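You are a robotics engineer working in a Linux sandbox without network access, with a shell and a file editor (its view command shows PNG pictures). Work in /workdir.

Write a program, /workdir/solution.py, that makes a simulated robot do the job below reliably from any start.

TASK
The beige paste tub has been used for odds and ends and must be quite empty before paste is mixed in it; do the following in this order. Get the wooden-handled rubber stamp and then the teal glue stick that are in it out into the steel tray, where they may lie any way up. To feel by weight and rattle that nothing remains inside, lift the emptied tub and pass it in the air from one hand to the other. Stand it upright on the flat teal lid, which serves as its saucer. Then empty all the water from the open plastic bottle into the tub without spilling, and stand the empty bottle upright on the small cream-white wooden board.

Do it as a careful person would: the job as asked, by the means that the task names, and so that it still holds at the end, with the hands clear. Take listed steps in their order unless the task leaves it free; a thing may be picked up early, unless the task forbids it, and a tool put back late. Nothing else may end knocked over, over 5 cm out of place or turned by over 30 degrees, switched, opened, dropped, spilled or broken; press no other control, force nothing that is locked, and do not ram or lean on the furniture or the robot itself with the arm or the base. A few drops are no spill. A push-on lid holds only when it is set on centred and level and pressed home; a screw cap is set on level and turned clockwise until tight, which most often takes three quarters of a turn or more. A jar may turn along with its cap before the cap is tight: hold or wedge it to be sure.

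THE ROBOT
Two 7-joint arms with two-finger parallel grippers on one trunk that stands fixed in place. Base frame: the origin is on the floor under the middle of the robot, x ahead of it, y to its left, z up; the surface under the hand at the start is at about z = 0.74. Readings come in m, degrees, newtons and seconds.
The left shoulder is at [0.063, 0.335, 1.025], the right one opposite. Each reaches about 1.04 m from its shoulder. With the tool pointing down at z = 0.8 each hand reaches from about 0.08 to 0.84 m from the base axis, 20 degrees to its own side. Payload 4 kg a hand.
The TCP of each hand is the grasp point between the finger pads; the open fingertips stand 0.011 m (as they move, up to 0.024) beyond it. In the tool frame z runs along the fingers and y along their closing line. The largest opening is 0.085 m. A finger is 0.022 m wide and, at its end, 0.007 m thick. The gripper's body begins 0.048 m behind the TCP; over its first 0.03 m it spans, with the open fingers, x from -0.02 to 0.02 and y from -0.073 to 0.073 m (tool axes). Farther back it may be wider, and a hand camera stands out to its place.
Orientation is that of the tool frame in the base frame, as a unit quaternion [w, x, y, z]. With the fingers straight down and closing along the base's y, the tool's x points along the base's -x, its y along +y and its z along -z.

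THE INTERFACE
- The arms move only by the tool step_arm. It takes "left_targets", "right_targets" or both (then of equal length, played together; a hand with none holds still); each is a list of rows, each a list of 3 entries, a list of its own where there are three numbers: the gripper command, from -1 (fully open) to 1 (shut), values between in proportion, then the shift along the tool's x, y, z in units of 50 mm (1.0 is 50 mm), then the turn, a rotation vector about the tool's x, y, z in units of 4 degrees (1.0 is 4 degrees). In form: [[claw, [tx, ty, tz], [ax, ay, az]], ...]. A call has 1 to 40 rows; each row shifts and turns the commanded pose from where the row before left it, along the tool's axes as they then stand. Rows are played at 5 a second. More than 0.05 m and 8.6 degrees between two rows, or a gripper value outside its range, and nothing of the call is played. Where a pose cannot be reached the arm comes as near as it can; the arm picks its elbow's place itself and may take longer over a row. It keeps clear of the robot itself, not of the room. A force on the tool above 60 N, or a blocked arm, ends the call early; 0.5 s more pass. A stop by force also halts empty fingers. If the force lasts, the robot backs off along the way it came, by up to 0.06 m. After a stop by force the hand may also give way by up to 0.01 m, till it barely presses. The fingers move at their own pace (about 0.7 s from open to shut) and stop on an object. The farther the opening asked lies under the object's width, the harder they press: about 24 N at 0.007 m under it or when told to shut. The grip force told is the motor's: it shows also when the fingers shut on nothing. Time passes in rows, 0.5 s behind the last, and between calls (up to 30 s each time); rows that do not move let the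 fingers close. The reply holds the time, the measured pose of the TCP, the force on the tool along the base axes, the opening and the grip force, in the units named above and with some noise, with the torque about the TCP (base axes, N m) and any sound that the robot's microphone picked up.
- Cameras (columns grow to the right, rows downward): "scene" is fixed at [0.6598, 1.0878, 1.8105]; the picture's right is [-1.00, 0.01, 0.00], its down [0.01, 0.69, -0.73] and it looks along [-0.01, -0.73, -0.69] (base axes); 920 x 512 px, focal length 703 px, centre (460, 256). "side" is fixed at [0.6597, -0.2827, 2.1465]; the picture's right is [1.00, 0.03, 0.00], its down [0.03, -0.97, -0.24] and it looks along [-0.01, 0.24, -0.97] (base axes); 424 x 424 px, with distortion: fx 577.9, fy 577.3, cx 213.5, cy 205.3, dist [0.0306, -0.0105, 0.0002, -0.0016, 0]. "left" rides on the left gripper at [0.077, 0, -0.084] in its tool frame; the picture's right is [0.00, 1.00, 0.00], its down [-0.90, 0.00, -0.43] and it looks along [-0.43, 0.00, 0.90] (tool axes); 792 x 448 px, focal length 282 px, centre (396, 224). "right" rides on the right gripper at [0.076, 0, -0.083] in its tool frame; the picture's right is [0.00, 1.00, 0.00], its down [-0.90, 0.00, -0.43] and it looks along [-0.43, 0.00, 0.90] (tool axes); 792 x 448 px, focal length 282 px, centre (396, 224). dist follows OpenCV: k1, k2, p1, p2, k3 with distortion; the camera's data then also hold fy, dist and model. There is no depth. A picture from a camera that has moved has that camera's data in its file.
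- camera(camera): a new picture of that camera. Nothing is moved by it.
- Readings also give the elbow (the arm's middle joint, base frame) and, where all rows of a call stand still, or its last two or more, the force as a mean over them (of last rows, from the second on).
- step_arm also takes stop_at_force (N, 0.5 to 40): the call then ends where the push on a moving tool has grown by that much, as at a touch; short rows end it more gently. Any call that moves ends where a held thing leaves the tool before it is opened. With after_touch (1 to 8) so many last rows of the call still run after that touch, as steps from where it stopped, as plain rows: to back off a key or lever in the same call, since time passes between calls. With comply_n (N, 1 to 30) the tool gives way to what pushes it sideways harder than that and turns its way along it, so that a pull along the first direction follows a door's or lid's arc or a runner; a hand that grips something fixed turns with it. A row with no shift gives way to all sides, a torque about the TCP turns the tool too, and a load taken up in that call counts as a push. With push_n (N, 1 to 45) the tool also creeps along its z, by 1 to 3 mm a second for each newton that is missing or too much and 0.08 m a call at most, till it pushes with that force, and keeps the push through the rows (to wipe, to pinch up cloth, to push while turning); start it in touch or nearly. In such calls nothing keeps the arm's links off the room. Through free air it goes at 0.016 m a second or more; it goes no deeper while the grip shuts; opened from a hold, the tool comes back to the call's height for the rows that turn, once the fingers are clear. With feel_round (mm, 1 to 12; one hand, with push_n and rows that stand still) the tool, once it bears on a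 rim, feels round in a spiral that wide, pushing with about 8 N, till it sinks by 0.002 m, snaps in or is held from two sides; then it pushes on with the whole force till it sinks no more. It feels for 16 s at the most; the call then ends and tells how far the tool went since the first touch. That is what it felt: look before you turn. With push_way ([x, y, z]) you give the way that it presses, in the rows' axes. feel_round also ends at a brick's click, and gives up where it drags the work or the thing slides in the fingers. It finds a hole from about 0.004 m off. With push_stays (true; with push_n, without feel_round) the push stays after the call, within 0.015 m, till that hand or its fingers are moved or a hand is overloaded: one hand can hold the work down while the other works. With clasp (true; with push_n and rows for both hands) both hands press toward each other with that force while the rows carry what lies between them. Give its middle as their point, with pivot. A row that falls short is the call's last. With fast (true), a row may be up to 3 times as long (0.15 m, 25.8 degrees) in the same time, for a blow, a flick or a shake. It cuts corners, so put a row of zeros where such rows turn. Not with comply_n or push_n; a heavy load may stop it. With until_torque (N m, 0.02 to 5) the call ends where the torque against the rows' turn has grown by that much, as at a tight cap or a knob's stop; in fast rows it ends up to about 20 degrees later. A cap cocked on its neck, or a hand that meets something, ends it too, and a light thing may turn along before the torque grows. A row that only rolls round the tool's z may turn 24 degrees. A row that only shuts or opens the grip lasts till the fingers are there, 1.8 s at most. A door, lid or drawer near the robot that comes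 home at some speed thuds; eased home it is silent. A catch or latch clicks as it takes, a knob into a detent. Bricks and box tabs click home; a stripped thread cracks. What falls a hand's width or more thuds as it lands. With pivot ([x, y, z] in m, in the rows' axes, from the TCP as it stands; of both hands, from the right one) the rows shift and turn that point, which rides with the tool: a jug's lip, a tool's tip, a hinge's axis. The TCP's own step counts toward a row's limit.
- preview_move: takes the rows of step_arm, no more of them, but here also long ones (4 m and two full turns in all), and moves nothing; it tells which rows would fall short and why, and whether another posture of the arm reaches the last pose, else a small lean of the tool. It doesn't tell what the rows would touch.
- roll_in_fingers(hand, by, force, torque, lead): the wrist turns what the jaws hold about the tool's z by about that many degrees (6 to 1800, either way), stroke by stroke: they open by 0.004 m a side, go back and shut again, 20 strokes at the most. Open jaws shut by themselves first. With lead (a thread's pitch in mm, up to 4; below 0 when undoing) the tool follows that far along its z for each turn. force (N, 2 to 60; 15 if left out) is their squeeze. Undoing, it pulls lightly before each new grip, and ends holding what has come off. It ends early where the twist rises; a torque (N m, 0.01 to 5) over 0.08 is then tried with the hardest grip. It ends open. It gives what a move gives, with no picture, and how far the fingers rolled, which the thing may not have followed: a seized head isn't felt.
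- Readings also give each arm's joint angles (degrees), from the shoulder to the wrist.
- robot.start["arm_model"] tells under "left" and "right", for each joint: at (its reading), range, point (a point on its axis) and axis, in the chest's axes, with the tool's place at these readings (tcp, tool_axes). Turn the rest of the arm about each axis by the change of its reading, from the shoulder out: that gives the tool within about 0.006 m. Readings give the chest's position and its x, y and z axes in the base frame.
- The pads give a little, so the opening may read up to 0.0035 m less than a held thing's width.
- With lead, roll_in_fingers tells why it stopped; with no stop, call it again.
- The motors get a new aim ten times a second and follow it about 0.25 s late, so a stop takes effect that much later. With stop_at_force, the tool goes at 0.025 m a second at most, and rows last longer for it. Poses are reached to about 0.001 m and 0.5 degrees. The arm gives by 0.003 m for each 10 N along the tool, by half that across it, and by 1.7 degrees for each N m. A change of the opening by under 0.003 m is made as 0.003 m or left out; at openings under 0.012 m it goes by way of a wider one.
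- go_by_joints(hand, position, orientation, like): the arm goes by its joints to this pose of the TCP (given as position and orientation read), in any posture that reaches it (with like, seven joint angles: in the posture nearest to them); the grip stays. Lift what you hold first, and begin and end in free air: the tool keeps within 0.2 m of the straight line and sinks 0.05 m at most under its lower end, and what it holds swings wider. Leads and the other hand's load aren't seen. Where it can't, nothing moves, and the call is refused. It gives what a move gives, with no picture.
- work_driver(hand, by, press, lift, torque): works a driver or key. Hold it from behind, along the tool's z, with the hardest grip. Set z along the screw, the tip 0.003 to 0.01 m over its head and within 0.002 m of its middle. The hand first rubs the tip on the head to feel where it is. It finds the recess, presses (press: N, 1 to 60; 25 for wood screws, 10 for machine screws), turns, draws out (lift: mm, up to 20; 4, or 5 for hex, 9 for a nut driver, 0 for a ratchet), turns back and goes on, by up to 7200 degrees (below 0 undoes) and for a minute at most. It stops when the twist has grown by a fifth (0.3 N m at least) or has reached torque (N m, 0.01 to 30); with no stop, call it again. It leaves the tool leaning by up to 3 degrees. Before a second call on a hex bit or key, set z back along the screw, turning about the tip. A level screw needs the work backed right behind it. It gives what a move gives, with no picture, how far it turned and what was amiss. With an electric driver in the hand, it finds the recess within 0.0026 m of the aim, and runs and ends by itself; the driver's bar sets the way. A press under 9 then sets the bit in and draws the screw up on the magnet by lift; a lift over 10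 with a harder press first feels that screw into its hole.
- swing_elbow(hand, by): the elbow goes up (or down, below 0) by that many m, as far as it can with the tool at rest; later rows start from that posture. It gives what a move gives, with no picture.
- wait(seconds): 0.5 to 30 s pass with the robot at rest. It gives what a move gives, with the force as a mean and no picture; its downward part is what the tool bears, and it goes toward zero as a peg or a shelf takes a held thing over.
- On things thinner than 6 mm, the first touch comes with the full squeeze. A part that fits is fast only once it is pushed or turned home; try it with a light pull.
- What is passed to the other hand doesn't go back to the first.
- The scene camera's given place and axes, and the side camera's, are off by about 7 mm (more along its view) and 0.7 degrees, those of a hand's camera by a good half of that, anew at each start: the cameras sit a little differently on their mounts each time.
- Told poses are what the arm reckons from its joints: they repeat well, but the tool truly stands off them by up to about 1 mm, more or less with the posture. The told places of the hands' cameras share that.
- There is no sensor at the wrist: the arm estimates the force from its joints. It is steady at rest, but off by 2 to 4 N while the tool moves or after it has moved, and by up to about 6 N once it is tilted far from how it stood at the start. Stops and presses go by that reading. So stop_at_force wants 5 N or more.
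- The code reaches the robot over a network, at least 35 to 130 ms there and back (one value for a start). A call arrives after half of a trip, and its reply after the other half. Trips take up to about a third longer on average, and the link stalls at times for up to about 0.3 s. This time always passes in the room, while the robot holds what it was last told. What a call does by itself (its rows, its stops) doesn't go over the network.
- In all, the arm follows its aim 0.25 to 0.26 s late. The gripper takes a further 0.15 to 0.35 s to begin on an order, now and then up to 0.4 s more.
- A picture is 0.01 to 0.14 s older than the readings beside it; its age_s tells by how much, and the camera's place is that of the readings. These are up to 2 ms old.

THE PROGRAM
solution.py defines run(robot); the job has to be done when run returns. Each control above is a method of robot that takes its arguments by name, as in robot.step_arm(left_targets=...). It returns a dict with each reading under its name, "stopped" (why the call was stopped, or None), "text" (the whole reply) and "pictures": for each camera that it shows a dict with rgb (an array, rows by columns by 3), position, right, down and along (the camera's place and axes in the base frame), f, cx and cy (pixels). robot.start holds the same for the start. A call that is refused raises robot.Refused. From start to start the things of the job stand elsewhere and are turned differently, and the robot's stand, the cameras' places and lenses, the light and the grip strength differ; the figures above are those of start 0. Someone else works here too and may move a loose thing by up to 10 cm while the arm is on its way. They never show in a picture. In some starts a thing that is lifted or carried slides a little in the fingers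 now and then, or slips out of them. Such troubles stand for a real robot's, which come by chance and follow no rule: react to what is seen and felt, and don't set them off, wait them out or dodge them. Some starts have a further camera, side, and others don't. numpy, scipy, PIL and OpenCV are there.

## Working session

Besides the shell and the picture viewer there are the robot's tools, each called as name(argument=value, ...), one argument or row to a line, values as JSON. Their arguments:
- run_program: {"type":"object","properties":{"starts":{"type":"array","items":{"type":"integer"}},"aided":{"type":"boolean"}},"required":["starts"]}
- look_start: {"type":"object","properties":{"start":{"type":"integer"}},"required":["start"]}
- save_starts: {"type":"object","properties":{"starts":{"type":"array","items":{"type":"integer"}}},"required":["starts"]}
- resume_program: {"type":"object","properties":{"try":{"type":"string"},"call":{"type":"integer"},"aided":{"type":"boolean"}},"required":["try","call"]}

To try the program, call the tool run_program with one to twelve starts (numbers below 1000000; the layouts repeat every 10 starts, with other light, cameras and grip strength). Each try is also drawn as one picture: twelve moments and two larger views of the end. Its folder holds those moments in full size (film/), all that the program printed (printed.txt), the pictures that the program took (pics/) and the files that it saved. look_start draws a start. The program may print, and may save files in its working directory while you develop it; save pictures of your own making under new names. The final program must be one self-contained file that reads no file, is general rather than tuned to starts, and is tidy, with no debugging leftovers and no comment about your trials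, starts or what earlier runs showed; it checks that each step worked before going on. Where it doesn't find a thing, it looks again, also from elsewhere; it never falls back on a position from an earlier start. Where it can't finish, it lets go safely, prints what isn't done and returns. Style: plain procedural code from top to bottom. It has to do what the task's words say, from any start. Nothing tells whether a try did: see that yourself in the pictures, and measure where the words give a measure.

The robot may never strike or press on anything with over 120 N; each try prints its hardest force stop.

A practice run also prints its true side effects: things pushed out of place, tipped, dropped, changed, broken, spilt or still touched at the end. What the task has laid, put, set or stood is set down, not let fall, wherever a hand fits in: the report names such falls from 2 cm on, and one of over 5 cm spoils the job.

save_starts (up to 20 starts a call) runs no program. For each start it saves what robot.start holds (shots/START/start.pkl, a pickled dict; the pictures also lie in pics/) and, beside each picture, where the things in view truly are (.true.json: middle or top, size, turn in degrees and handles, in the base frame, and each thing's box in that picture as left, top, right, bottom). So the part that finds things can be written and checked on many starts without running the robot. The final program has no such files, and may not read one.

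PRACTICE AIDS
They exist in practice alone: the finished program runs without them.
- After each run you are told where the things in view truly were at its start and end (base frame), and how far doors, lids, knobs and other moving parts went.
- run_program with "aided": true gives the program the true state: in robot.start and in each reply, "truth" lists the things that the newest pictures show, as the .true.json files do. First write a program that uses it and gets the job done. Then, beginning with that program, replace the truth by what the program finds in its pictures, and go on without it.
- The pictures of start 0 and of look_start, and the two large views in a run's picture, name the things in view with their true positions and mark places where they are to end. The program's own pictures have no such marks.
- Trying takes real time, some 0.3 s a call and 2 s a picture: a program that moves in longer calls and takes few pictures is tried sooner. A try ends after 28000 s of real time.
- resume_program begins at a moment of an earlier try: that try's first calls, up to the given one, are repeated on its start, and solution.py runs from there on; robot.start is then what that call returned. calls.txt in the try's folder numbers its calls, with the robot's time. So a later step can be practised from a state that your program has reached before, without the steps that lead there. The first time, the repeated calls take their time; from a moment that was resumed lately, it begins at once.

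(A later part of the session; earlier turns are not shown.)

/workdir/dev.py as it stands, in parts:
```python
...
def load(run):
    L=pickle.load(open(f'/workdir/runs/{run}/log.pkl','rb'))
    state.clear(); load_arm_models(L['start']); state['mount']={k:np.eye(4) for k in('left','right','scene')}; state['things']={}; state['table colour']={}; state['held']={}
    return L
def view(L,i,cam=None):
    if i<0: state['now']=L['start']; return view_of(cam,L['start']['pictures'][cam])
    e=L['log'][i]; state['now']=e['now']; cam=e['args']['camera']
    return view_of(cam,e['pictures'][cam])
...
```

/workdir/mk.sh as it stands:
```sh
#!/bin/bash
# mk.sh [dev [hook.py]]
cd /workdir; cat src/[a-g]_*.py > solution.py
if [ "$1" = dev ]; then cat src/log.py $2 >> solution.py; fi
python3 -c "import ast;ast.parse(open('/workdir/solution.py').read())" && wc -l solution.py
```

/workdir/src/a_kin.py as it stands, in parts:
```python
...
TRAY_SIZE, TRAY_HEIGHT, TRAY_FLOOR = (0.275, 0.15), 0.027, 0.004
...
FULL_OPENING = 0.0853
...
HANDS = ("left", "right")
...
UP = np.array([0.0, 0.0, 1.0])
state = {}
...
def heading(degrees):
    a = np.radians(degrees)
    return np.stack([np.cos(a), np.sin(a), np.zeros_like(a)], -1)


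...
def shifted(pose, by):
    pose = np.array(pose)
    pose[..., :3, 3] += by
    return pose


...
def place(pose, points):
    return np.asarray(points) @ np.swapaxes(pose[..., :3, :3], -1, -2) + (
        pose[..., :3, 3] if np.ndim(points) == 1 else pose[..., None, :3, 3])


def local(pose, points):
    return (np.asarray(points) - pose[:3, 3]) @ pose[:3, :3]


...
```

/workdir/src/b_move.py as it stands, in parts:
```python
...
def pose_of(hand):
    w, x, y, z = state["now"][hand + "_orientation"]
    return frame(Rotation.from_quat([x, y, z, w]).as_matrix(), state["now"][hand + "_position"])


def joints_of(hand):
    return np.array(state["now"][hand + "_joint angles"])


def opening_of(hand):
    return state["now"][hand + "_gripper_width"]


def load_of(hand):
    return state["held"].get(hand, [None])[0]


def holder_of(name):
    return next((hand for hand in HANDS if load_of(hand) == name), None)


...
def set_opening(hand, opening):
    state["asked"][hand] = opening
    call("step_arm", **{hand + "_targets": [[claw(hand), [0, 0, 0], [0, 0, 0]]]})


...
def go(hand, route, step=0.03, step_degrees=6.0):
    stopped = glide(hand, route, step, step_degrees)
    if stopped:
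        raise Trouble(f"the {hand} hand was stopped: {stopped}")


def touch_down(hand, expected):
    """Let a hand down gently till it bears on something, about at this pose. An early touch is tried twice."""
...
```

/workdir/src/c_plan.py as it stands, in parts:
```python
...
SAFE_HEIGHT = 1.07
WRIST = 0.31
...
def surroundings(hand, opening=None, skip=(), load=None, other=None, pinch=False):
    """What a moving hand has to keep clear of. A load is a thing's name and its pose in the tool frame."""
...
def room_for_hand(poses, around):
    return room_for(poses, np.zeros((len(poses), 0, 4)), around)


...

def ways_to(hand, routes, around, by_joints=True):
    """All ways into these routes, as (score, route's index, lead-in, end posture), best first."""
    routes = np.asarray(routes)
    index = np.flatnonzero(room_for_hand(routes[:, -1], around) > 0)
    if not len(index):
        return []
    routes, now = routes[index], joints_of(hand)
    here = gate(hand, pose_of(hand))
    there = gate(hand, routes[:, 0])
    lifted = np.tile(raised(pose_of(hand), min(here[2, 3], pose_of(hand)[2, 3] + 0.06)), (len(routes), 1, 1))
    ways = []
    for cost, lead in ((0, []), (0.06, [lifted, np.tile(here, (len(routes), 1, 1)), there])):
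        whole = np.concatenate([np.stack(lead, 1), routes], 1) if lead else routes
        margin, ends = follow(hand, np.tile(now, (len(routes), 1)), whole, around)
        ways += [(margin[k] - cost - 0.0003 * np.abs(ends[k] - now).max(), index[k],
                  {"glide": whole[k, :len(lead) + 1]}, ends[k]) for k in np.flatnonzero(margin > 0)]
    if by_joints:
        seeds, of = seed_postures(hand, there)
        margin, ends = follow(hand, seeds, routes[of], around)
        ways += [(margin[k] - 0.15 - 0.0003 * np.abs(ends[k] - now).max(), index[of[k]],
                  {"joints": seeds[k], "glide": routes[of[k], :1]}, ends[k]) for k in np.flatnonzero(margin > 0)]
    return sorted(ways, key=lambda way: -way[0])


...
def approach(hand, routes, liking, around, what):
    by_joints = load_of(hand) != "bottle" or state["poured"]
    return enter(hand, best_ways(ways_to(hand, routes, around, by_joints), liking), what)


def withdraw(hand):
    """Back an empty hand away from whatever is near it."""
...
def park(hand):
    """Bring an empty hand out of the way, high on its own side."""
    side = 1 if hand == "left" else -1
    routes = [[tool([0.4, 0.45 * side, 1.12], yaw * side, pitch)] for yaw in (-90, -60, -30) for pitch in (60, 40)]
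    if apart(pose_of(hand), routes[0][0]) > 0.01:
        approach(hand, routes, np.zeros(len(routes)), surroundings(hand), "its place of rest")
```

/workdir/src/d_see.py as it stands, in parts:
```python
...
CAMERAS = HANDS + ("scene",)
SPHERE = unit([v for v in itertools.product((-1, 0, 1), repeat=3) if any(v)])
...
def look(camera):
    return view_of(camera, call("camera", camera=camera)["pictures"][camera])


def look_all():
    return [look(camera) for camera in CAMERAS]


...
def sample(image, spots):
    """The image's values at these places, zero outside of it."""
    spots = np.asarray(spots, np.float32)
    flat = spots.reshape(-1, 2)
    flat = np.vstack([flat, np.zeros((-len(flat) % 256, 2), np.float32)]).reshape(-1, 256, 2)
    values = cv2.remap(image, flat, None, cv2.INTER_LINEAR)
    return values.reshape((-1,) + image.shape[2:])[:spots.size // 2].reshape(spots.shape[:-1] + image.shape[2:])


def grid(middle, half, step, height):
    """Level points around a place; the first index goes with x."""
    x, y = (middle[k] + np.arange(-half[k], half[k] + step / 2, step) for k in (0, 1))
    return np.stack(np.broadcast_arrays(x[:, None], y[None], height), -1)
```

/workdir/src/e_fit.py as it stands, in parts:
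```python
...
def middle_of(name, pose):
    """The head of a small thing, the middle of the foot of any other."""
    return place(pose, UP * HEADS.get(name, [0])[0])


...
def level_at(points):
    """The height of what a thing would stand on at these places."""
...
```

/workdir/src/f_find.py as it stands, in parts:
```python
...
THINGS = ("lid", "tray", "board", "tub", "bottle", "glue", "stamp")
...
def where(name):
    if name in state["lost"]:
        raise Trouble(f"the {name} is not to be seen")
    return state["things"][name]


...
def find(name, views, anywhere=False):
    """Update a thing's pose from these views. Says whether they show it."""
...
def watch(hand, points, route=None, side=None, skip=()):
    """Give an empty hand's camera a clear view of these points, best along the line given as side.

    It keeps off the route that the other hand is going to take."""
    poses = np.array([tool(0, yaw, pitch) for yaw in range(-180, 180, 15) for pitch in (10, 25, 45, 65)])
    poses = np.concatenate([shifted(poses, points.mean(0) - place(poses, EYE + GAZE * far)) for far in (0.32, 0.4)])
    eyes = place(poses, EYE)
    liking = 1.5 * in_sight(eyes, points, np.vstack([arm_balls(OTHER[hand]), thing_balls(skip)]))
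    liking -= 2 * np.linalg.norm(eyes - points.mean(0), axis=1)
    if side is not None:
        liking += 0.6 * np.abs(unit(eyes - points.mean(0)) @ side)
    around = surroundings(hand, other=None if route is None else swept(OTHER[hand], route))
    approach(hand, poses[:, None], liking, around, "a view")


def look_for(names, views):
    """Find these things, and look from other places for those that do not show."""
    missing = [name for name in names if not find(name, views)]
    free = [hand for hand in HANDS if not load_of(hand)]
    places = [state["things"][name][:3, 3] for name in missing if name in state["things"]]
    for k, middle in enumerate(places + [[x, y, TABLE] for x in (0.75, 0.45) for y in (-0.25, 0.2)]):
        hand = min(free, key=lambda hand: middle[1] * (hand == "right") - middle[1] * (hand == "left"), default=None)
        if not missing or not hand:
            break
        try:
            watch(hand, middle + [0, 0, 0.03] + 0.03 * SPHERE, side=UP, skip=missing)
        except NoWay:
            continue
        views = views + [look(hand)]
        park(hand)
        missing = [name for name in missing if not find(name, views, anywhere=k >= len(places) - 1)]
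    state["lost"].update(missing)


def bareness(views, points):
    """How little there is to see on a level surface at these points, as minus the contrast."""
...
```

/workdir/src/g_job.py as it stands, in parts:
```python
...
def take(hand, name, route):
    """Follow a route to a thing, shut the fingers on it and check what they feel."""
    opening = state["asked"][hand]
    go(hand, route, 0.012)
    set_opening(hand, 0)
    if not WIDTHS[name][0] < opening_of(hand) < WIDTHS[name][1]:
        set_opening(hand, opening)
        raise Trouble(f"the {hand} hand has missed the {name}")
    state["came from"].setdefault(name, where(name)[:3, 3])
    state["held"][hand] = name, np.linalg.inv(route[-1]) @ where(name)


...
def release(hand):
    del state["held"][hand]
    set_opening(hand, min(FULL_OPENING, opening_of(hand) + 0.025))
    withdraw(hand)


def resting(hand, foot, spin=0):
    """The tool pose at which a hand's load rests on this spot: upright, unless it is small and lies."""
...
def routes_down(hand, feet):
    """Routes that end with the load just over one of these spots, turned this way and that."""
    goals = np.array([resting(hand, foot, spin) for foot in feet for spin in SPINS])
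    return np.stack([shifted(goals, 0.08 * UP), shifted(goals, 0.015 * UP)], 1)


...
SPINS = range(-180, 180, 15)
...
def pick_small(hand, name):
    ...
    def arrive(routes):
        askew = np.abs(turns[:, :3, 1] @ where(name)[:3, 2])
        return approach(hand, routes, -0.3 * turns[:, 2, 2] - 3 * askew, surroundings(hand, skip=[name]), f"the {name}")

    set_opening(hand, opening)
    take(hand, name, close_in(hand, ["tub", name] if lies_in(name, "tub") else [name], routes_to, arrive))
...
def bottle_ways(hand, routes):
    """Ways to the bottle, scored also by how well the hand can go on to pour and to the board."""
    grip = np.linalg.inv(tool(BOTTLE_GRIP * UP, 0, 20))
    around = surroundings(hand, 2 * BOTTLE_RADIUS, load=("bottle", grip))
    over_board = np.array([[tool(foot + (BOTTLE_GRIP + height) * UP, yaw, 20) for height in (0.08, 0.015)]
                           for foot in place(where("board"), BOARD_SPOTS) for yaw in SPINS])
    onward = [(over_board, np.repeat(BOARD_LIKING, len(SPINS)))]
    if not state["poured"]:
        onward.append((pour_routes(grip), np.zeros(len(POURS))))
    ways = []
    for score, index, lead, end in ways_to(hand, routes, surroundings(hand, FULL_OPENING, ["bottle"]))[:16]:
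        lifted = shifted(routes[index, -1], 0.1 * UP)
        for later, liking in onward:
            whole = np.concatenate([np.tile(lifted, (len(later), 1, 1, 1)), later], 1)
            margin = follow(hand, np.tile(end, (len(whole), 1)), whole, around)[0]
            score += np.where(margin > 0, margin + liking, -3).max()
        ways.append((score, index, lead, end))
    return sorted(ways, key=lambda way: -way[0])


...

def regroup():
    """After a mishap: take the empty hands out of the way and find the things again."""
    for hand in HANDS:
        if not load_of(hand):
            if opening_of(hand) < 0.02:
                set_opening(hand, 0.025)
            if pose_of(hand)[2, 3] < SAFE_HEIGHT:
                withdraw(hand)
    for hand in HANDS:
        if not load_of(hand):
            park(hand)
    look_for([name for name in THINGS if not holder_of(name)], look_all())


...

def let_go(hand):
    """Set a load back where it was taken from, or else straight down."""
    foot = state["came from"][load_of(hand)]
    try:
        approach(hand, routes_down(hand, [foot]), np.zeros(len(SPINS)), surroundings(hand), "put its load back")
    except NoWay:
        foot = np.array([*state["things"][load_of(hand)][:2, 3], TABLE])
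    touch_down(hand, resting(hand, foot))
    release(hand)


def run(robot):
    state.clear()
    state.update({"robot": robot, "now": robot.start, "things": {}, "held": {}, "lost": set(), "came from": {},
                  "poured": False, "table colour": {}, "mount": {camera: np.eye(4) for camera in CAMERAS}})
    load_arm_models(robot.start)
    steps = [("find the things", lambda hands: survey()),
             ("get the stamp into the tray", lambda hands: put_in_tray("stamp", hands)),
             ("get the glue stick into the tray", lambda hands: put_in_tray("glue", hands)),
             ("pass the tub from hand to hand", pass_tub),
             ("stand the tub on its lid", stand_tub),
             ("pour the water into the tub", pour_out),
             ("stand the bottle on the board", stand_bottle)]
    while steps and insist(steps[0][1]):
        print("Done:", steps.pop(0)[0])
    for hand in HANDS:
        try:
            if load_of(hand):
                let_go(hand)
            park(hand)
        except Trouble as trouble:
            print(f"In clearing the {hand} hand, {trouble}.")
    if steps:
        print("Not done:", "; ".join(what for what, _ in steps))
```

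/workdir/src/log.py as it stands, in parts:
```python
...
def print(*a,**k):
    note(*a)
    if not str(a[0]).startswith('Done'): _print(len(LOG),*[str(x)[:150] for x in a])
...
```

run_program(
  starts=[20,29],
  aided=true,
)

```text
start 20: the program ran to its end; ended at 270 s after 120 calls; force stops 0; side effects: water bottle is still touched; picture: runs/010_start20/film.png
truly, at the start (base frame, m): rubber stamp middle [0.623, -0.063, 0.791], turned -142.0 degrees; steel tray top [0.466, 0.218, 0.744], turned -166.0 degrees; glue stick middle [0.583, -0.095, 0.808], turned -139.0 degrees; paste tub middle [0.611, -0.071, 0.778], turned -140.0 degrees; tub lid middle [0.424, -0.108, 0.746], turned -142.0 degrees; water bottle middle [0.66, -0.219, 0.846], turned -131.0 degrees; primed board middle [0.958, 0.234, 0.744], turned -169.0 degrees; steel tray middle [0.466, 0.218, 0.753], turned -166.0 degrees; pot sharpener middle [0.532, 0.232, 0.76], turned -135.0 degrees; ruler middle [0.611, 0.28, 0.764], turned -112.0 degrees; paper ball middle [0.509, -0.367, 0.757]; sponge middle [0.41, -0.452, 0.756]
truly, at the end (base frame, m): rubber stamp middle [0.385, 0.197, 0.783], turned -98.0 degrees; steel tray top [0.466, 0.218, 0.744], turned -166.0 degrees; glue stick middle [0.455, 0.218, 0.792], turned -96.0 degrees; paste tub middle [0.424, -0.111, 0.791], turned -18.0 degrees; tub lid middle [0.424, -0.108, 0.746], turned -142.0 degrees; water bottle middle [0.477, -0.1, 0.949], turned -151.0 degrees; primed board middle [0.958, 0.234, 0.744], turned -169.0 degrees; paper ball middle [0.509, -0.367, 0.757]; sponge middle [0.41, -0.452, 0.756]; practice sheet middle [0.593, -0.494, 0.74], its own corners [[0.615, -0.368, 0.74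], [0.467, -0.516, 0.74], [0.571, -0.621, 0.74], [0.72, -0.472, 0.74]], 100% lying open; steel tray middle [0.466, 0.218, 0.753], turned -166.0 degrees; paper ball middle [0.383, -0.551, 0.755]; pot sharpener middle [0.532, 0.232, 0.76], turned -135.0 degrees; lid middle [0.735, -0.353, 0.746], turned -135.0 degrees; HB pencil middle [0.814, -0.171, 0.744], turned -164.0 degrees; ruler middle [0.611, 0.28, 0.764], turned -112.0 degrees
truly, parts that move: shavings drawer slides from 0 (shut) to 46 (open) mm: 0 at the start, 0 to 0 on the way, 0 at the end; sharpener crank turns from 0 (shut) to 360 (open) degrees: 0 at the start, 0 to 0 on the way, 0 at the end
^^^^^^^^^^^^^^^^^^^^^^^^^^^
  File "solution.py", line 843, in support
    return np.concatenate([[1, -0.3] @ weighed(views, name, part, reach).sum(0) for part in parts])
                                       ~~~~~~~^^^^^^^^^^^^^^^^^^^^^^^^^^
  File "solution.py", line 836, in weighed
    return np.array([agreement(view, name, poses, reach) * min(1, max(reach, 0.001) / grain) ** 2
                     ~~~~~~~~~^^^^^^^^^^^^^^^^^^^^^^^^^^
  File "solution.py", line 822, in agreement
    (inner, outer), values = sample(coloured(view, colour), spots), sample(layers(view, name), spots)
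                             ~~~~~~^^^^^^^^^^^^^^^^^^^^^^^^^^^^^^^
  File "solution.py", line 628, in sample
    values = cv2.remap(image, flat, None, cv2.INTER_LINEAR)
cv2.error: OpenCV(4.12.0) /io/opencv/modules/imgproc/src/imgwarp.cpp:1703: error: (-215:Assertion failed) !_map1.empty() in function 'remap'

start 29: the program ran to its end; ended at 175 s after 72 calls; force stops 0; side effects: none; picture: runs/010_start29/film.png
truly, at the start (base frame, m): rubber stamp middle [0.694, -0.063, 0.791], turned -142.0 degrees; steel tray top [0.536, 0.218, 0.744], turned -166.0 degrees; glue stick middle [0.654, -0.095, 0.808], turned -139.0 degrees; paste tub middle [0.682, -0.071, 0.778], turned -140.0 degrees; tub lid middle [0.379, 0.007, 0.746], turned -20.0 degrees; water bottle middle [0.709, -0.26, 0.846], turned 22.0 degrees; primed board middle [0.989, 0.265, 0.744], turned -130.0 degrees; steel tray middle [0.536, 0.218, 0.753], turned -166.0 degrees; pot sharpener middle [0.603, 0.232, 0.76], turned -135.0 degrees; paper ball middle [0.579, -0.367, 0.757]; sponge middle [0.481, -0.452, 0.756]
truly, at the end (base frame, m): rubber stamp middle [0.468, 0.195, 0.783], turned -98.0 degrees; steel tray top [0.536, 0.218, 0.744], turned -166.0 degrees; glue stick middle [0.66, -0.09, 0.792], turned -154.0 degrees; paste tub middle [0.682, -0.072, 0.778], turned -139.0 degrees; tub lid middle [0.379, 0.007, 0.746], turned -20.0 degrees; water bottle middle [0.709, -0.26, 0.846], turned 22.0 degrees; primed board middle [0.989, 0.265, 0.744], turned -130.0 degrees; sponge middle [0.481, -0.452, 0.756]; paper ball middle [0.453, -0.551, 0.755]; paper ball middle [0.579, -0.367, 0.757]
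51 Trying again, as the right hand finds no way to the tray.
54 Trying again, as the right hand finds no way to the tray.
57 Trying again, as the right hand finds no way to the tray.
60 Trying again, as the right hand finds no way to the tray.
63 Trying again, as the right hand finds no way to the tray.
66 Trying again, as the right hand finds no way to the tray.
72 Not done: get the glue stick into the tray; pass the tub from hand to hand; stand the tub on its lid; pour the water into the tub; stand the bottle on the board
```

```bash
cd /workdir && cut -c1-170 runs/010_start20/out.txt; echo; cut -c1-170 runs/010_start29/out.txt | sed -n '8,34p'
```

```text
[8 t12 c3]   find lid True [0.423, -0.107, 0.74] 0d ERR [-1, 1, 0] true tilt 0 q0.94
[8 t12 c8]   find tray True [0.466, 0.22, 0.74] 0d q0.70
[8 t12 c14]   find board True [0.959, 0.236, 0.74] 0d ERR [1, 2, 0] true tilt 0 q0.93
[8 t12 c16]   find tub True [0.611, -0.07, 0.74] 0d ERR [0, 1, -1] true tilt 0 q0.80
[8 t12 c18]   find bottle True [0.66, -0.219, 0.74] 0d ERR [0, 0, 1] true tilt 0 q0.56
[8 t12 c22]   find glue True [0.582, -0.096, 0.839] 0d ERR [-1, -1, 0] true tilt 5 q0.64
[8 t12 c29]   find stamp True [0.626, -0.061, 0.812] 0d ERR [1, 0, -1] true tilt 6 q0.58
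[8 t12 c29] Done: find the things
[9 t43 c29]   enter right its place of rest n45 k4 s0.97 1 [0.4, -0.45, 1.12] y30 p60 dq14
[11 t48 c29]   enter left the tub's rim n19 k6 s0.78 1 [0.6, -0.05, 0.9] y-62 p20 dq14
[14 t48 c29]   find tub True [0.611, -0.067, 0.74] 0d ERR [0, 4, -1] true tilt 0 q0.86
[16 t52 c29]   touch left -1.2mm calls 1
[18 t61 c31]   enter right the stamp n577 k189 s0.96 1 [0.63, -0.06, 0.94] y51 p70 dq18
[21 t61 c31]   find tub True [0.61, -0.072, 0.74] 0d ERR [-2, -1, -1] true tilt 0 q0.65
[21 t61 c33]   find stamp True [0.626, -0.062, 0.81] 0d ERR [1, 0, -3] true tilt 6 q0.51
[23 t70 c33]   take right stamp 0.0304 [0.6, -1.6, 2.0]
[27 t80 c34]   enter left its place of rest n45 k2 s0.97 1 [0.4, 0.45, 1.12] y-59 p59 dq1
[28 t86 c36]   enter right the tray n958 k15 s0.86 1 [0.39, 0.2, 0.89] y94 p70 dq8
[31 t86 c38]   find tray True [0.463, 0.221, 0.74] 0d q0.57
[33 t94 c38]   touch right -1.9mm calls 1
[38 t98 c41]   find stamp True [0.385, 0.196, 0.803] 0d ERR [0, -1, -2] true tilt 0 q0.47
[38 t98 c41] Done: get the stamp into the tray
[40 t109 c45]   enter right the glue n1637 k48 s1.29 1 [0.58, -0.1, 0.97] y120 p90 dq17
[43 t109 c45]   find tub True [0.609, -0.073, 0.74] 0d ERR [-1, 0, -1] true tilt 0 q0.73
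[43 t109 c47]   find glue True [0.586, -0.092, 0.821] 0d ERR [-1, 0, -1] true tilt 0 q0.75
[44 t114 c48]   enter right the glue n549 k181 s1.25 1 [0.58, -0.1, 0.96] y40 p70 dq18
[47 t114 c49]   find tub True [0.608, -0.073, 0.74] 0d ERR [-2, 0, -1] true tilt 0 q0.82
[47 t114 c49]   find glue True [0.586, -0.092, 0.821] 0d ERR [-1, 0, -2] true tilt 0 q0.70
[49 t119 c49]   take right glue 0.0243 [1.3, -1.4, 1.2]
[52 t129 c52]   enter right the tray n757 k15 s0.82 1 [0.45, 0.21, 0.92] y85 p70 dq8
[55 t129 c53]   find tray True [0.464, 0.22, 0.74] 0d q0.59
[57 t136 c54]   touch right -3.7mm calls 1
[62 t140 c54]   find glue True [0.454, 0.218, 0.822] 0d ERR [-1, 0, -1] true tilt 0 q0.72
[62 t140 c54] Done: get the glue stick into the tray
[64 t146 c55]   enter right the tub n298 k0 s0.99 1 [0.55, -0.07, 0.92] y-81 p60 dq11
[67 t146 c55]   find tub True [0.611, -0.075, 0.74] 0d ERR [1, -2, -1] true tilt 0 q0.71
[69 t150 c55]   take right tub 0.0061 [-1.9, 2.3, 0.9]
[72 t160 c56]   enter right the other hand n324 k23 s1.46 1 [0.6, -0.01, 0.95] y85 p60 dq0
[75 t160 c57]   hold tub [0.553, 0.006, 0.87] 2d ERR [-1, 2, 1] true tilt 0 q0.33->0.80 by 7mm 2d
[77 t167 c58]   enter left the tub n687 k156 s0.98 1 [0.5, 0.06, 1.01] y-88 p49 dq10
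[80 t167 c58]   hold tub [0.554, 0.007, 0.872] 2d ERR [0, 2, 1] true tilt 1 q0.81->0.84 by 1mm 1d
[82 t172 c58]   take left tub 0.0057 [0.6, -0.4, 2.5]
[84 t175 c58] Done: pass the tub from hand to hand
[85 t179 c59]   enter right its place of rest n45 k2 s0.98 1 [0.4, -0.45, 1.12] y61 p60 dq1
[86 t182 c59]   enter left the lid n112 k10 s1.00 1 [0.38, -0.08, 0.91] y-118 p50 dq7
[87 t187 c61]   enter right a view n406 k82 s2.18 1 [0.51, -0.25, 0.98] y120 p45 dq0
[90 t187 c61]   find lid True [0.423, -0.108, 0.74] 0d ERR [-1, 0, 0] true tilt 0 q0.69
[90 t187 c62]   hold tub [0.418, -0.109, 0.832] 0d ERR [-1, 2, 1] true tilt 1 q0.24->0.74 by 5mm 1d
[94 t190 c62]   find lid True [0.423, -0.108, 0.74] 0d ERR [-1, 0, 0] true tilt 0 q0.70
[94 t190 c63]   hold tub [0.425, -0.11, 0.774] 2d ERR [0, 1, 1] true tilt 2 q0.69->0.71 by 1mm 1d
[96 t195 c63]   touch left 0.1mm calls 1
[99 t195 c64]   hold tub [0.424, -0.11, 0.754] 1d ERR [0, 2, 0] true tilt 0 q0.69->0.72 by 1mm 1d
[104 t200 c64]   find tub True [0.424, -0.108, 0.753] 0d ERR [0, 3, -1] true tilt 0 q0.71
[104 t200 c64] Done: stand the tub on its lid
[105 t205 c64]   enter left its place of rest n45 k2 s0.98 1 [0.4, 0.45, 1.12] y-60 p60 dq1
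[106 t208 c64]   enter right its place of rest n45 k1 s0.99 1 [0.4, -0.45, 1.12] y90 p40 dq1
[108 t251 c101]   enter left the bottle n16 k8 s2.91 1 [0.61, -0.13, 0.87] y-60 p20 dq20
[111 t251 c101]   find bottle True [0.661, -0.217, 0.74] 0d ERR [1, 2, 1] true tilt 0 q0.65
[113 t256 c101]   take left bottle 0.0589 [-0.2, 0.2, 4.7]
[116 t263 c102]   enter left the tub n55 k30 s0.94 1 [0.48, -0.1, 0.94] y-75 p20 dq107
[117 t269 c106]   enter right a view n409 k74 s2.41 1 [0.46, -0.28, 1.01] y90 p45 dq0
[120 t269 c106]   find lid True [0.422, -0.109, 0.74] 0d ERR [-2, -1, 0] true tilt 0 q0.62
[120 t269 c106]   find tub True [0.423, -0.109, 0.753] 0d ERR [-1, 2, -1] true tilt 0 q0.65
[120 t269 c106]   hold bottle [0.504, -0.092, 0.847] 15d ERR [0, 2, 0] true tilt 15 q0.42->0.42 by 0mm 0d

[8 t12 c27] Done: find the things
[9 t41 c27]   enter right its place of rest n45 k4 s0.97 1 [0.4, -0.45, 1.12] y30 p60 dq21
[11 t46 c27]   enter left the tub's rim n19 k6 s0.78 1 [0.67, -0.05, 0.9] y-62 p20 dq9
[14 t46 c27]   find tub True [0.684, -0.07, 0.74] 0d ERR [2, 1, -1] true tilt 0 q0.75
[16 t50 c27]   touch left 0.1mm calls 1
[18 t57 c28]   enter right the stamp n443 k194 s1.06 1 [0.7, -0.06, 0.94] y60 p80 dq16
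[21 t57 c29]   find tub True [0.683, -0.071, 0.74] 0d ERR [0, 0, -1] true tilt 0 q0.81
[21 t57 c31]   find stamp True [0.696, -0.061, 0.815] 0d ERR [0, 1, 2] true tilt 6 q0.51
[23 t65 c31]   take right stamp 0.0311 [0.5, 0.3, 0.0]
[27 t75 c31]   enter left its place of rest n45 k4 s0.98 1 [0.4, 0.45, 1.12] y-30 p60 dq1
[28 t82 c34]   enter right the tray n917 k15 s0.87 1 [0.47, 0.2, 0.89] y106 p80 dq8
[31 t82 c35]   find tray True [0.535, 0.219, 0.74] 0d q0.63
[33 t88 c35]   touch right 3.8mm calls 1
[38 t92 c38]   find stamp True [0.467, 0.198, 0.81] 0d ERR [-1, 3, 5] true tilt 0 q0.41
[38 t92 c38] Done: get the stamp into the tray
[40 t104 c42]   enter right the glue n1497 k49 s1.29 1 [0.65, -0.09, 0.98] y-139 p89 dq19
[43 t104 c42]   find tub True [0.683, -0.071, 0.74] 0d ERR [1, 1, -1] true tilt 0 q0.79
[43 t104 c45]   find glue True [0.659, -0.092, 0.824] 0d ERR [0, 0, 1] true tilt 0 q0.58
[44 t111 c47]   enter right the glue n821 k176 s0.92 1 [0.66, -0.09, 0.96] y76 p90 dq17
[47 t111 c47]   find tub True [0.682, -0.071, 0.74] 0d ERR [0, 1, -1] true tilt 0 q0.79
[47 t111 c47]   find glue True [0.66, -0.09, 0.828] 0d ERR [1, 2, 5] true tilt 0 q0.64
[49 t116 c47]   take right glue 0.0245 [1.4, 0.3, 1.3]
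[51 t120 c50]   enter FAILED right the tray 0
[51 t120 c50] Trying again, as the right hand finds no way to the tray.
[54 t120 c50]   find lid True [0.38, 0.008, 0.74] 0d ERR [1, 1, 0] true tilt 0 q0.87
[54 t120 c52]   find tray True [0.538, 0.218, 0.74] 0d q0.57
[54 t120 c52]   find board True [0.991, 0.265, 0.74] 0d ERR [2, 0, 0] true tilt 0 q0.92
```

```bash
cd /workdir && sed -i 's/\[a-e\]_/[a-g]_/' dev.py && cat >> dev.py <<'E'
def restore(run,i):
    """state as when call number i (1-based count) returned"""
    L=load(run); e=L['log'][i-1]; state['mount']=L['calib']; state['table colour']=L['colour']; state['now']=e['now']
    state.update(things=dict(e['things']),held=dict(e['held']),lost=set(),poured=False,asked={h:opening_of(h) for h in HANDS})
    for h,(n,g) in state['held'].items(): state['things'][n]=pose_of(h)@g
    return L
def views_at(L,i):
    now=state['now']; V=[view(L,j) for j in (i-3,i-2,i-1)]; state['now']=now; return V
E
python3 - <<'E'
p='/workdir/src/d_see.py'; s=open(p).read()
s=s.replace("np.zeros((-len(flat) % 256, 2), np.float32)","np.zeros((256 - len(flat) % 256, 2), np.float32)")
open(p,'w').write(s)
E
cat > u1.py <<'E'
from dev import *
L=restore('010_start29',51); h='right'
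print(state['things']['glue'],state['things']['stamp'],pose_of(h),joints_of(h))
ar=surroundings(h)
V=[view(L,-1,c) for c in CAMERAS]+[view(L,i) for i in (2,3,6,7)]
restore('010_start29',51)
spots = grid((0, 0), (0.09, 0.02), 0.01, TRAY_FLOOR).reshape(-1, 3)
patch = np.concatenate([radius * heading(np.arange(0, 360, 10)) for radius in np.arange(0, 0.037, 0.004)])
bare = bareness(V, place(where("tray"), spots)[:, None] + patch)
lk=6 * bare.mean(1) + np.percentile(bare, 3, axis=1) - 3 * np.abs(spots[:, 1])
print(lk.reshape(19,5).T.round(2)); print(local(where('tray'),middle_of('stamp',where('stamp'))))
R=routes_down(h,place(where('tray'),spots[[47]])); print(room_for_hand(R[:,-1],ar).round(2)); print(R[12,1])
E
python3 u1.py
```

```text
[[-0.7711 -0.6367  0.0031  0.6591]
 [ 0.6367 -0.7711  0.0033 -0.0916]
 [ 0.0003  0.0045  1.      0.8678]
 [ 0.      0.      0.      1.    ]] [[-0.2946  0.9556 -0.      0.4669]
 [-0.9556 -0.2946 -0.      0.1979]
 [-0.      0.      1.      0.7478]
 [ 0.      0.      0.      1.    ]] [[ 0.7621  0.6474 -0.0031  0.6594]
 [ 0.6474 -0.7621 -0.0033 -0.0913]
 [-0.0044  0.0005 -1.      0.9628]
 [ 0.      0.      0.      1.    ]] [ 26.5  52.2  15.4  40.3 -12.   88.7  23.8]
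[[-0.28 -0.24 -0.24 -0.23 -0.23 -0.23 -0.23 -0.24 -0.26 -0.33 -0.44 -0.65 -0.93 -1.15 -1.52 -1.65 -1.7  -1.73 -1.81]
 [-0.2  -0.17 -0.16 -0.16 -0.16 -0.16 -0.16 -0.18 -0.19 -0.26 -0.4  -0.62 -0.96 -1.18 -1.63 -1.72 -1.84 -1.96 -2.01]
 [-0.17 -0.14 -0.13 -0.12 -0.12 -0.12 -0.14 -0.15 -0.17 -0.22 -0.31 -0.52 -0.79 -1.24 -1.67 -1.76 -1.92 -2.2  -2.32]
 [-0.21 -0.19 -0.17 -0.17 -0.16 -0.16 -0.17 -0.2  -0.21 -0.25 -0.32 -0.51 -0.73 -1.03 -1.57 -1.63 -1.72 -1.71 -1.75]
 [-0.27 -0.22 -0.22 -0.21 -0.2  -0.21 -0.21 -0.22 -0.24 -0.26 -0.3  -0.48 -0.65 -0.89 -1.14 -1.46 -1.7  -1.6  -1.57]]
[-0.0714 -0.0033  0.0698]
[1. 1. 1. 1. 1. 1. 1. 1. 1. 1. 1. 1. 1. 1. 1. 1. 1. 1. 1. 1. 1. 1. 1. 1.]
[[ 0.7621  0.6474 -0.      0.5353]
 [ 0.6474 -0.7621  0.      0.2186]
 [ 0.     -0.     -1.      0.854 ]
 [ 0.      0.      0.      1.    ]]
```

```bash
cd /workdir && python3 - <<'E'
p='src/g_job.py'; s=open(p).read()
s=s.replace('''    state["came from"].setdefault(name, where(name)[:3, 3])
''','''    if not holder_of(name):
        state["came from"][name] = where(name)[:3, 3]
''')
s=s.replace('''        askew = np.abs(turns[:, :3, 1] @ where(name)[:3, 2])
        return approach(hand, routes, -0.3 * turns[:, 2, 2] - 3 * askew, surroundings(hand, skip=[name]), f"the {name}")
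''','''        askew = np.abs(turns[:, :3, 1] @ where(name)[:3, 2])
        liking = -0.3 * turns[:, 2, 2] - 3 * askew - 10 * strain(hand, turns, place(where("tray"), 0.18 * UP))
        return approach(hand, routes, liking, surroundings(hand, skip=[name]), f"the {name}")
''')
a=s.index('def regroup'); b=s.index('def run(')
s=s[:a]+'''def let_go(hand):
    """Set a load back where it was taken from, or else straight down."""
    foot = state["came from"][load_of(hand)]
    try:
        approach(hand, routes_down(hand, [foot]), np.zeros(len(SPINS)), surroundings(hand), "put its load back")
    except NoWay:
        foot = state["things"][load_of(hand)][:3, 3]
        foot = np.array([*foot[:2], level_at(foot)])
    go(hand, shifted(resting(hand, foot), 0.025 * UP), 0.012, 3)
    touch_down(hand, resting(hand, foot))
    release(hand)


def regroup(afresh):
    """After a mishap: take the empty hands out of the way, put down a load if asked, and find the things again."""
    for hand in HANDS:
        if not load_of(hand) and pose_of(hand)[2, 3] < SAFE_HEIGHT:
            set_opening(hand, max(state["asked"][hand], 0.025))
            withdraw(hand)
    for hand in sorted(HANDS, key=lambda hand: hand in state["held"]):
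        if afresh and load_of(hand):
            let_go(hand)
        if not load_of(hand):
            park(hand)
    look_for([name for name in THINGS if not holder_of(name)], look_all())


def insist(step):
    """Try a step till it works, with the hands' parts swapped where one finds no way. Says whether it did."""
    hands, stuck = HANDS[::-1], False
    for attempt in range(6):
        try:
            if attempt:
                regroup(stuck)
            step(hands)
            return True
        except Trouble as trouble:
            print(f"Trying again, as {trouble}.")
            stuck = isinstance(trouble, NoWay)
            hands = hands[::-1] if stuck else hands
    return False


'''+s[b:]
s=s.replace('''ways_to(hand, routes, surroundings(hand, FULL_OPENING, ["bottle"]))[:16]''','''ways_to(hand, routes, surroundings(hand, FULL_OPENING, ["bottle"]))[:12]''')
open(p,'w').write(s)

p='src/c_plan.py'; s=open(p).read()
s=s.replace('''def ways_to(''','''def strain(hand, poses, point):
    """How far beyond easy reach a point lies for a tool that slopes as in each of these poses."""
    way, slope = point - state["arm"][hand]["points"][1], np.arcsin(np.clip(-poses[:, 2, 2], -1, 1))
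    return np.maximum(np.hypot(np.hypot(*way[:2]) - WRIST * np.cos(slope), way[2] + WRIST * np.sin(slope)) - 0.67, 0)


def ways_to(''')
open(p,'w').write(s)

p='src/f_find.py'; s=open(p).read()
s=s.replace('''    It keeps off the route that the other hand is going to take."""''','''    It keeps off the route that the other hand is going to take. Says whether it found such a place."""''')
s=s.replace('''    approach(hand, poses[:, None], liking, around, "a view")
''','''    try:
        approach(hand, poses[:, None], liking, around, "a view")
    except NoWay:
        return False
    return True
''')
s=s.replace('''        try:
            watch(hand, middle + [0, 0, 0.03] + 0.03 * SPHERE, side=UP, skip=missing)
        except NoWay:
            continue
        views = views + [look(hand)]
        park(hand)
        missing = [name for name in missing if not find(name, views, anywhere=k >= len(places) - 1)]
''','''        if watch(hand, middle + 0.03 * UP + 0.03 * SPHERE, side=UP, skip=missing):
            views = views + [look(hand)]
            park(hand)
            missing = [name for name in missing if not find(name, views, anywhere=k >= len(places) - 1)]
''')
s=s.replace('''        hand = min(free, key=lambda hand: middle[1] * (hand == "right") - middle[1] * (hand == "left"), default=None)
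        if not missing or not hand:
            break
''','''        if not missing:
            break
        hand = free[0 if middle[1] > 0 else -1]
''')
open(p,'w').write(s)
E
./mk.sh dev
```

```text
1581 solution.py
```

run_program(
  starts=[20,29,27,24],
  aided=true,
)

```text
start 20: the program ran to its end; ended at 324 s after 165 calls; force stops 0; side effects: none; picture: runs/011_start20/film.png
truly, at the start (base frame, m): rubber stamp middle [0.623, -0.063, 0.791], turned -142.0 degrees; steel tray top [0.466, 0.218, 0.744], turned -166.0 degrees; glue stick middle [0.583, -0.095, 0.808], turned -139.0 degrees; paste tub middle [0.611, -0.071, 0.778], turned -140.0 degrees; tub lid middle [0.424, -0.108, 0.746], turned -142.0 degrees; water bottle middle [0.66, -0.219, 0.846], turned -131.0 degrees; primed board middle [0.958, 0.234, 0.744], turned -169.0 degrees; steel tray middle [0.466, 0.218, 0.753], turned -166.0 degrees; pot sharpener middle [0.532, 0.232, 0.76], turned -135.0 degrees; ruler middle [0.611, 0.28, 0.764], turned -112.0 degrees; paper ball middle [0.509, -0.367, 0.757]; sponge middle [0.41, -0.452, 0.756]
truly, at the end (base frame, m): rubber stamp middle [0.41, 0.201, 0.783], turned -83.0 degrees; steel tray top [0.466, 0.218, 0.744], turned -166.0 degrees; glue stick middle [0.463, 0.238, 0.792], turned -96.0 degrees; paste tub middle [0.424, -0.108, 0.791], turned -100.0 degrees; tub lid middle [0.424, -0.108, 0.746], turned -142.0 degrees; water bottle middle [0.954, 0.233, 0.854], turned -77.0 degrees; primed board middle [0.958, 0.234, 0.744], turned -169.0 degrees; sponge middle [0.41, -0.452, 0.756]; paper ball middle [0.383, -0.551, 0.755]; paper ball middle [0.509, -0.367, 0.757]; practice sheet middle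 [0.593, -0.494, 0.74], its own corners [[0.615, -0.368, 0.74], [0.467, -0.516, 0.74], [0.571, -0.621, 0.74], [0.72, -0.472, 0.74]], 100% lying open; pot sharpener middle [0.532, 0.232, 0.76], turned -135.0 degrees; steel tray middle [0.466, 0.218, 0.753], turned -166.0 degrees; ruler middle [0.611, 0.28, 0.764], turned -112.0 degrees; sharpener crank middle [0.443, -0.759, 0.801], turned to 0.0 degrees (shut 0.0, open 360.0)
truly, parts that move: shavings drawer slides from 0 (shut) to 46 (open) mm: 0 at the start, 0 to 0 on the way, 0 at the end; sharpener crank turns from 0 (shut) to 360 (open) degrees: 0 at the start, 0 to 0 on the way, 0 at the end

start 29: the program ran to its end; ended at 339 s after 163 calls; force stops 0; side effects: none; picture: runs/011_start29/film.png
truly, at the start (base frame, m): rubber stamp middle [0.694, -0.063, 0.791], turned -142.0 degrees; steel tray top [0.536, 0.218, 0.744], turned -166.0 degrees; glue stick middle [0.654, -0.095, 0.808], turned -139.0 degrees; paste tub middle [0.682, -0.071, 0.778], turned -140.0 degrees; tub lid middle [0.379, 0.007, 0.746], turned -20.0 degrees; water bottle middle [0.709, -0.26, 0.846], turned 22.0 degrees; primed board middle [0.989, 0.265, 0.744], turned -130.0 degrees; steel tray middle [0.536, 0.218, 0.753], turned -166.0 degrees; pot sharpener middle [0.603, 0.232, 0.76], turned -135.0 degrees; paper ball middle [0.579, -0.367, 0.757]; sponge middle [0.481, -0.452, 0.756]
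truly, at the end (base frame, m): rubber stamp middle [0.467, 0.198, 0.783], turned -98.0 degrees; steel tray top [0.536, 0.218, 0.744], turned -166.0 degrees; glue stick middle [0.522, 0.234, 0.792], turned -94.0 degrees; paste tub middle [0.378, 0.007, 0.791], turned 54.0 degrees; tub lid middle [0.379, 0.007, 0.746], turned -20.0 degrees; water bottle middle [0.992, 0.267, 0.854], turned 89.0 degrees; primed board middle [0.989, 0.265, 0.744], turned -130.0 degrees; sponge middle [0.481, -0.452, 0.756]; paper ball middle [0.453, -0.551, 0.755]; paper ball middle [0.579, -0.367, 0.757]

start 27: the program ran to its end; ended at 558 s after 284 calls; force stops 0; side effects: water bottle tipped; picture: runs/011_start27/film.png
truly, at the start (base frame, m): rubber stamp middle [0.694, -0.063, 0.791], turned -142.0 degrees; steel tray top [0.536, 0.218, 0.744], turned -166.0 degrees; glue stick middle [0.654, -0.095, 0.808], turned -139.0 degrees; paste tub middle [0.682, -0.071, 0.778], turned -140.0 degrees; tub lid middle [0.402, -0.011, 0.746], turned 27.0 degrees; water bottle middle [0.769, -0.273, 0.846], turned 76.0 degrees; primed board middle [0.962, 0.236, 0.744], turned -152.0 degrees; paper ball middle [0.579, -0.367, 0.757]; sponge middle [0.481, -0.452, 0.756]
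truly, at the end (base frame, m): rubber stamp middle [0.486, 0.202, 0.783], turned -99.0 degrees; steel tray top [0.536, 0.218, 0.744], turned -166.0 degrees; glue stick middle [0.531, 0.227, 0.792], turned -109.0 degrees; paste tub middle [0.401, -0.011, 0.791], turned -80.0 degrees; tub lid middle [0.402, -0.011, 0.746], turned 27.0 degrees; water bottle middle [0.884, 0.333, 0.771], turned 109.0 degrees; primed board middle [0.962, 0.236, 0.744], turned -152.0 degrees; sponge middle [0.481, -0.452, 0.756]; paper ball middle [0.453, -0.551, 0.755]; paper ball middle [0.579, -0.367, 0.757]
truly, parts that move: shavings drawer slides from 0 (shut) to 46 (open) mm: 0 at the start, 0 to 0 on the way, 0 at the end
149 Trying again, as the bottle is not to be seen in the left hand.
173 Trying again, as the bottle does not stand true on the board.
192 Trying again, as the left hand finds no way to the board.
220 Trying again, as the bottle is not to be seen.
238 Trying again, as the bottle is not to be seen.
256 Trying again, as the bottle is not to be seen.
256 Not done: stand the bottle on the board

start 24: the program ran to its end; ended at 375 s after 214 calls; force stops 0; side effects: none; picture: runs/011_start24/film.png
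truly, at the start (base frame, m): rubber stamp middle [0.659, -0.098, 0.791], turned -142.0 degrees; steel tray top [0.501, 0.182, 0.744], turned -166.0 degrees; glue stick middle [0.619, -0.13, 0.808], turned -139.0 degrees; paste tub middle [0.647, -0.106, 0.778], turned -140.0 degrees; tub lid middle [0.523, -0.202, 0.746], turned 93.0 degrees; water bottle middle [0.874, -0.365, 0.846], turned 101.0 degrees; primed board middle [0.919, 0.12, 0.744], turned 92.0 degrees; steel tray middle [0.501, 0.182, 0.753], turned -166.0 degrees; pot sharpener middle [0.568, 0.196, 0.76], turned -135.0 degrees; paper ball middle [0.544, -0.402, 0.757]; ruler middle [0.646, 0.244, 0.764], turned -112.0 degrees; sponge middle [0.445, -0.488, 0.756]
truly, at the end (base frame, m): rubber stamp middle [0.431, 0.161, 0.783], turned -85.0 degrees; steel tray top [0.501, 0.182, 0.744], turned -166.0 degrees; glue stick middle [0.488, 0.2, 0.792], turned -80.0 degrees; paste tub middle [0.521, -0.2, 0.791], turned -71.0 degrees; tub lid middle [0.522, -0.201, 0.746], turned 93.0 degrees; water bottle middle [0.917, 0.12, 0.855], turned 167.0 degrees; primed board middle [0.919, 0.12, 0.744], turned 92.0 degrees; sponge middle [0.445, -0.488, 0.756]; paper ball middle [0.418, -0.587, 0.755]; paper ball middle [0.544, -0.402, 0.757]; practice sheet middle [0.629, -0.53, 0.74], its own corners [[0.651, -0.403, 0.74], [0.502, -0.552, 0.74], [0.607, -0.656, 0.74], [0.755, -0.508, 0.74]], 100% lying open
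82 Trying again, as the right hand finds no way to the other hand.
```

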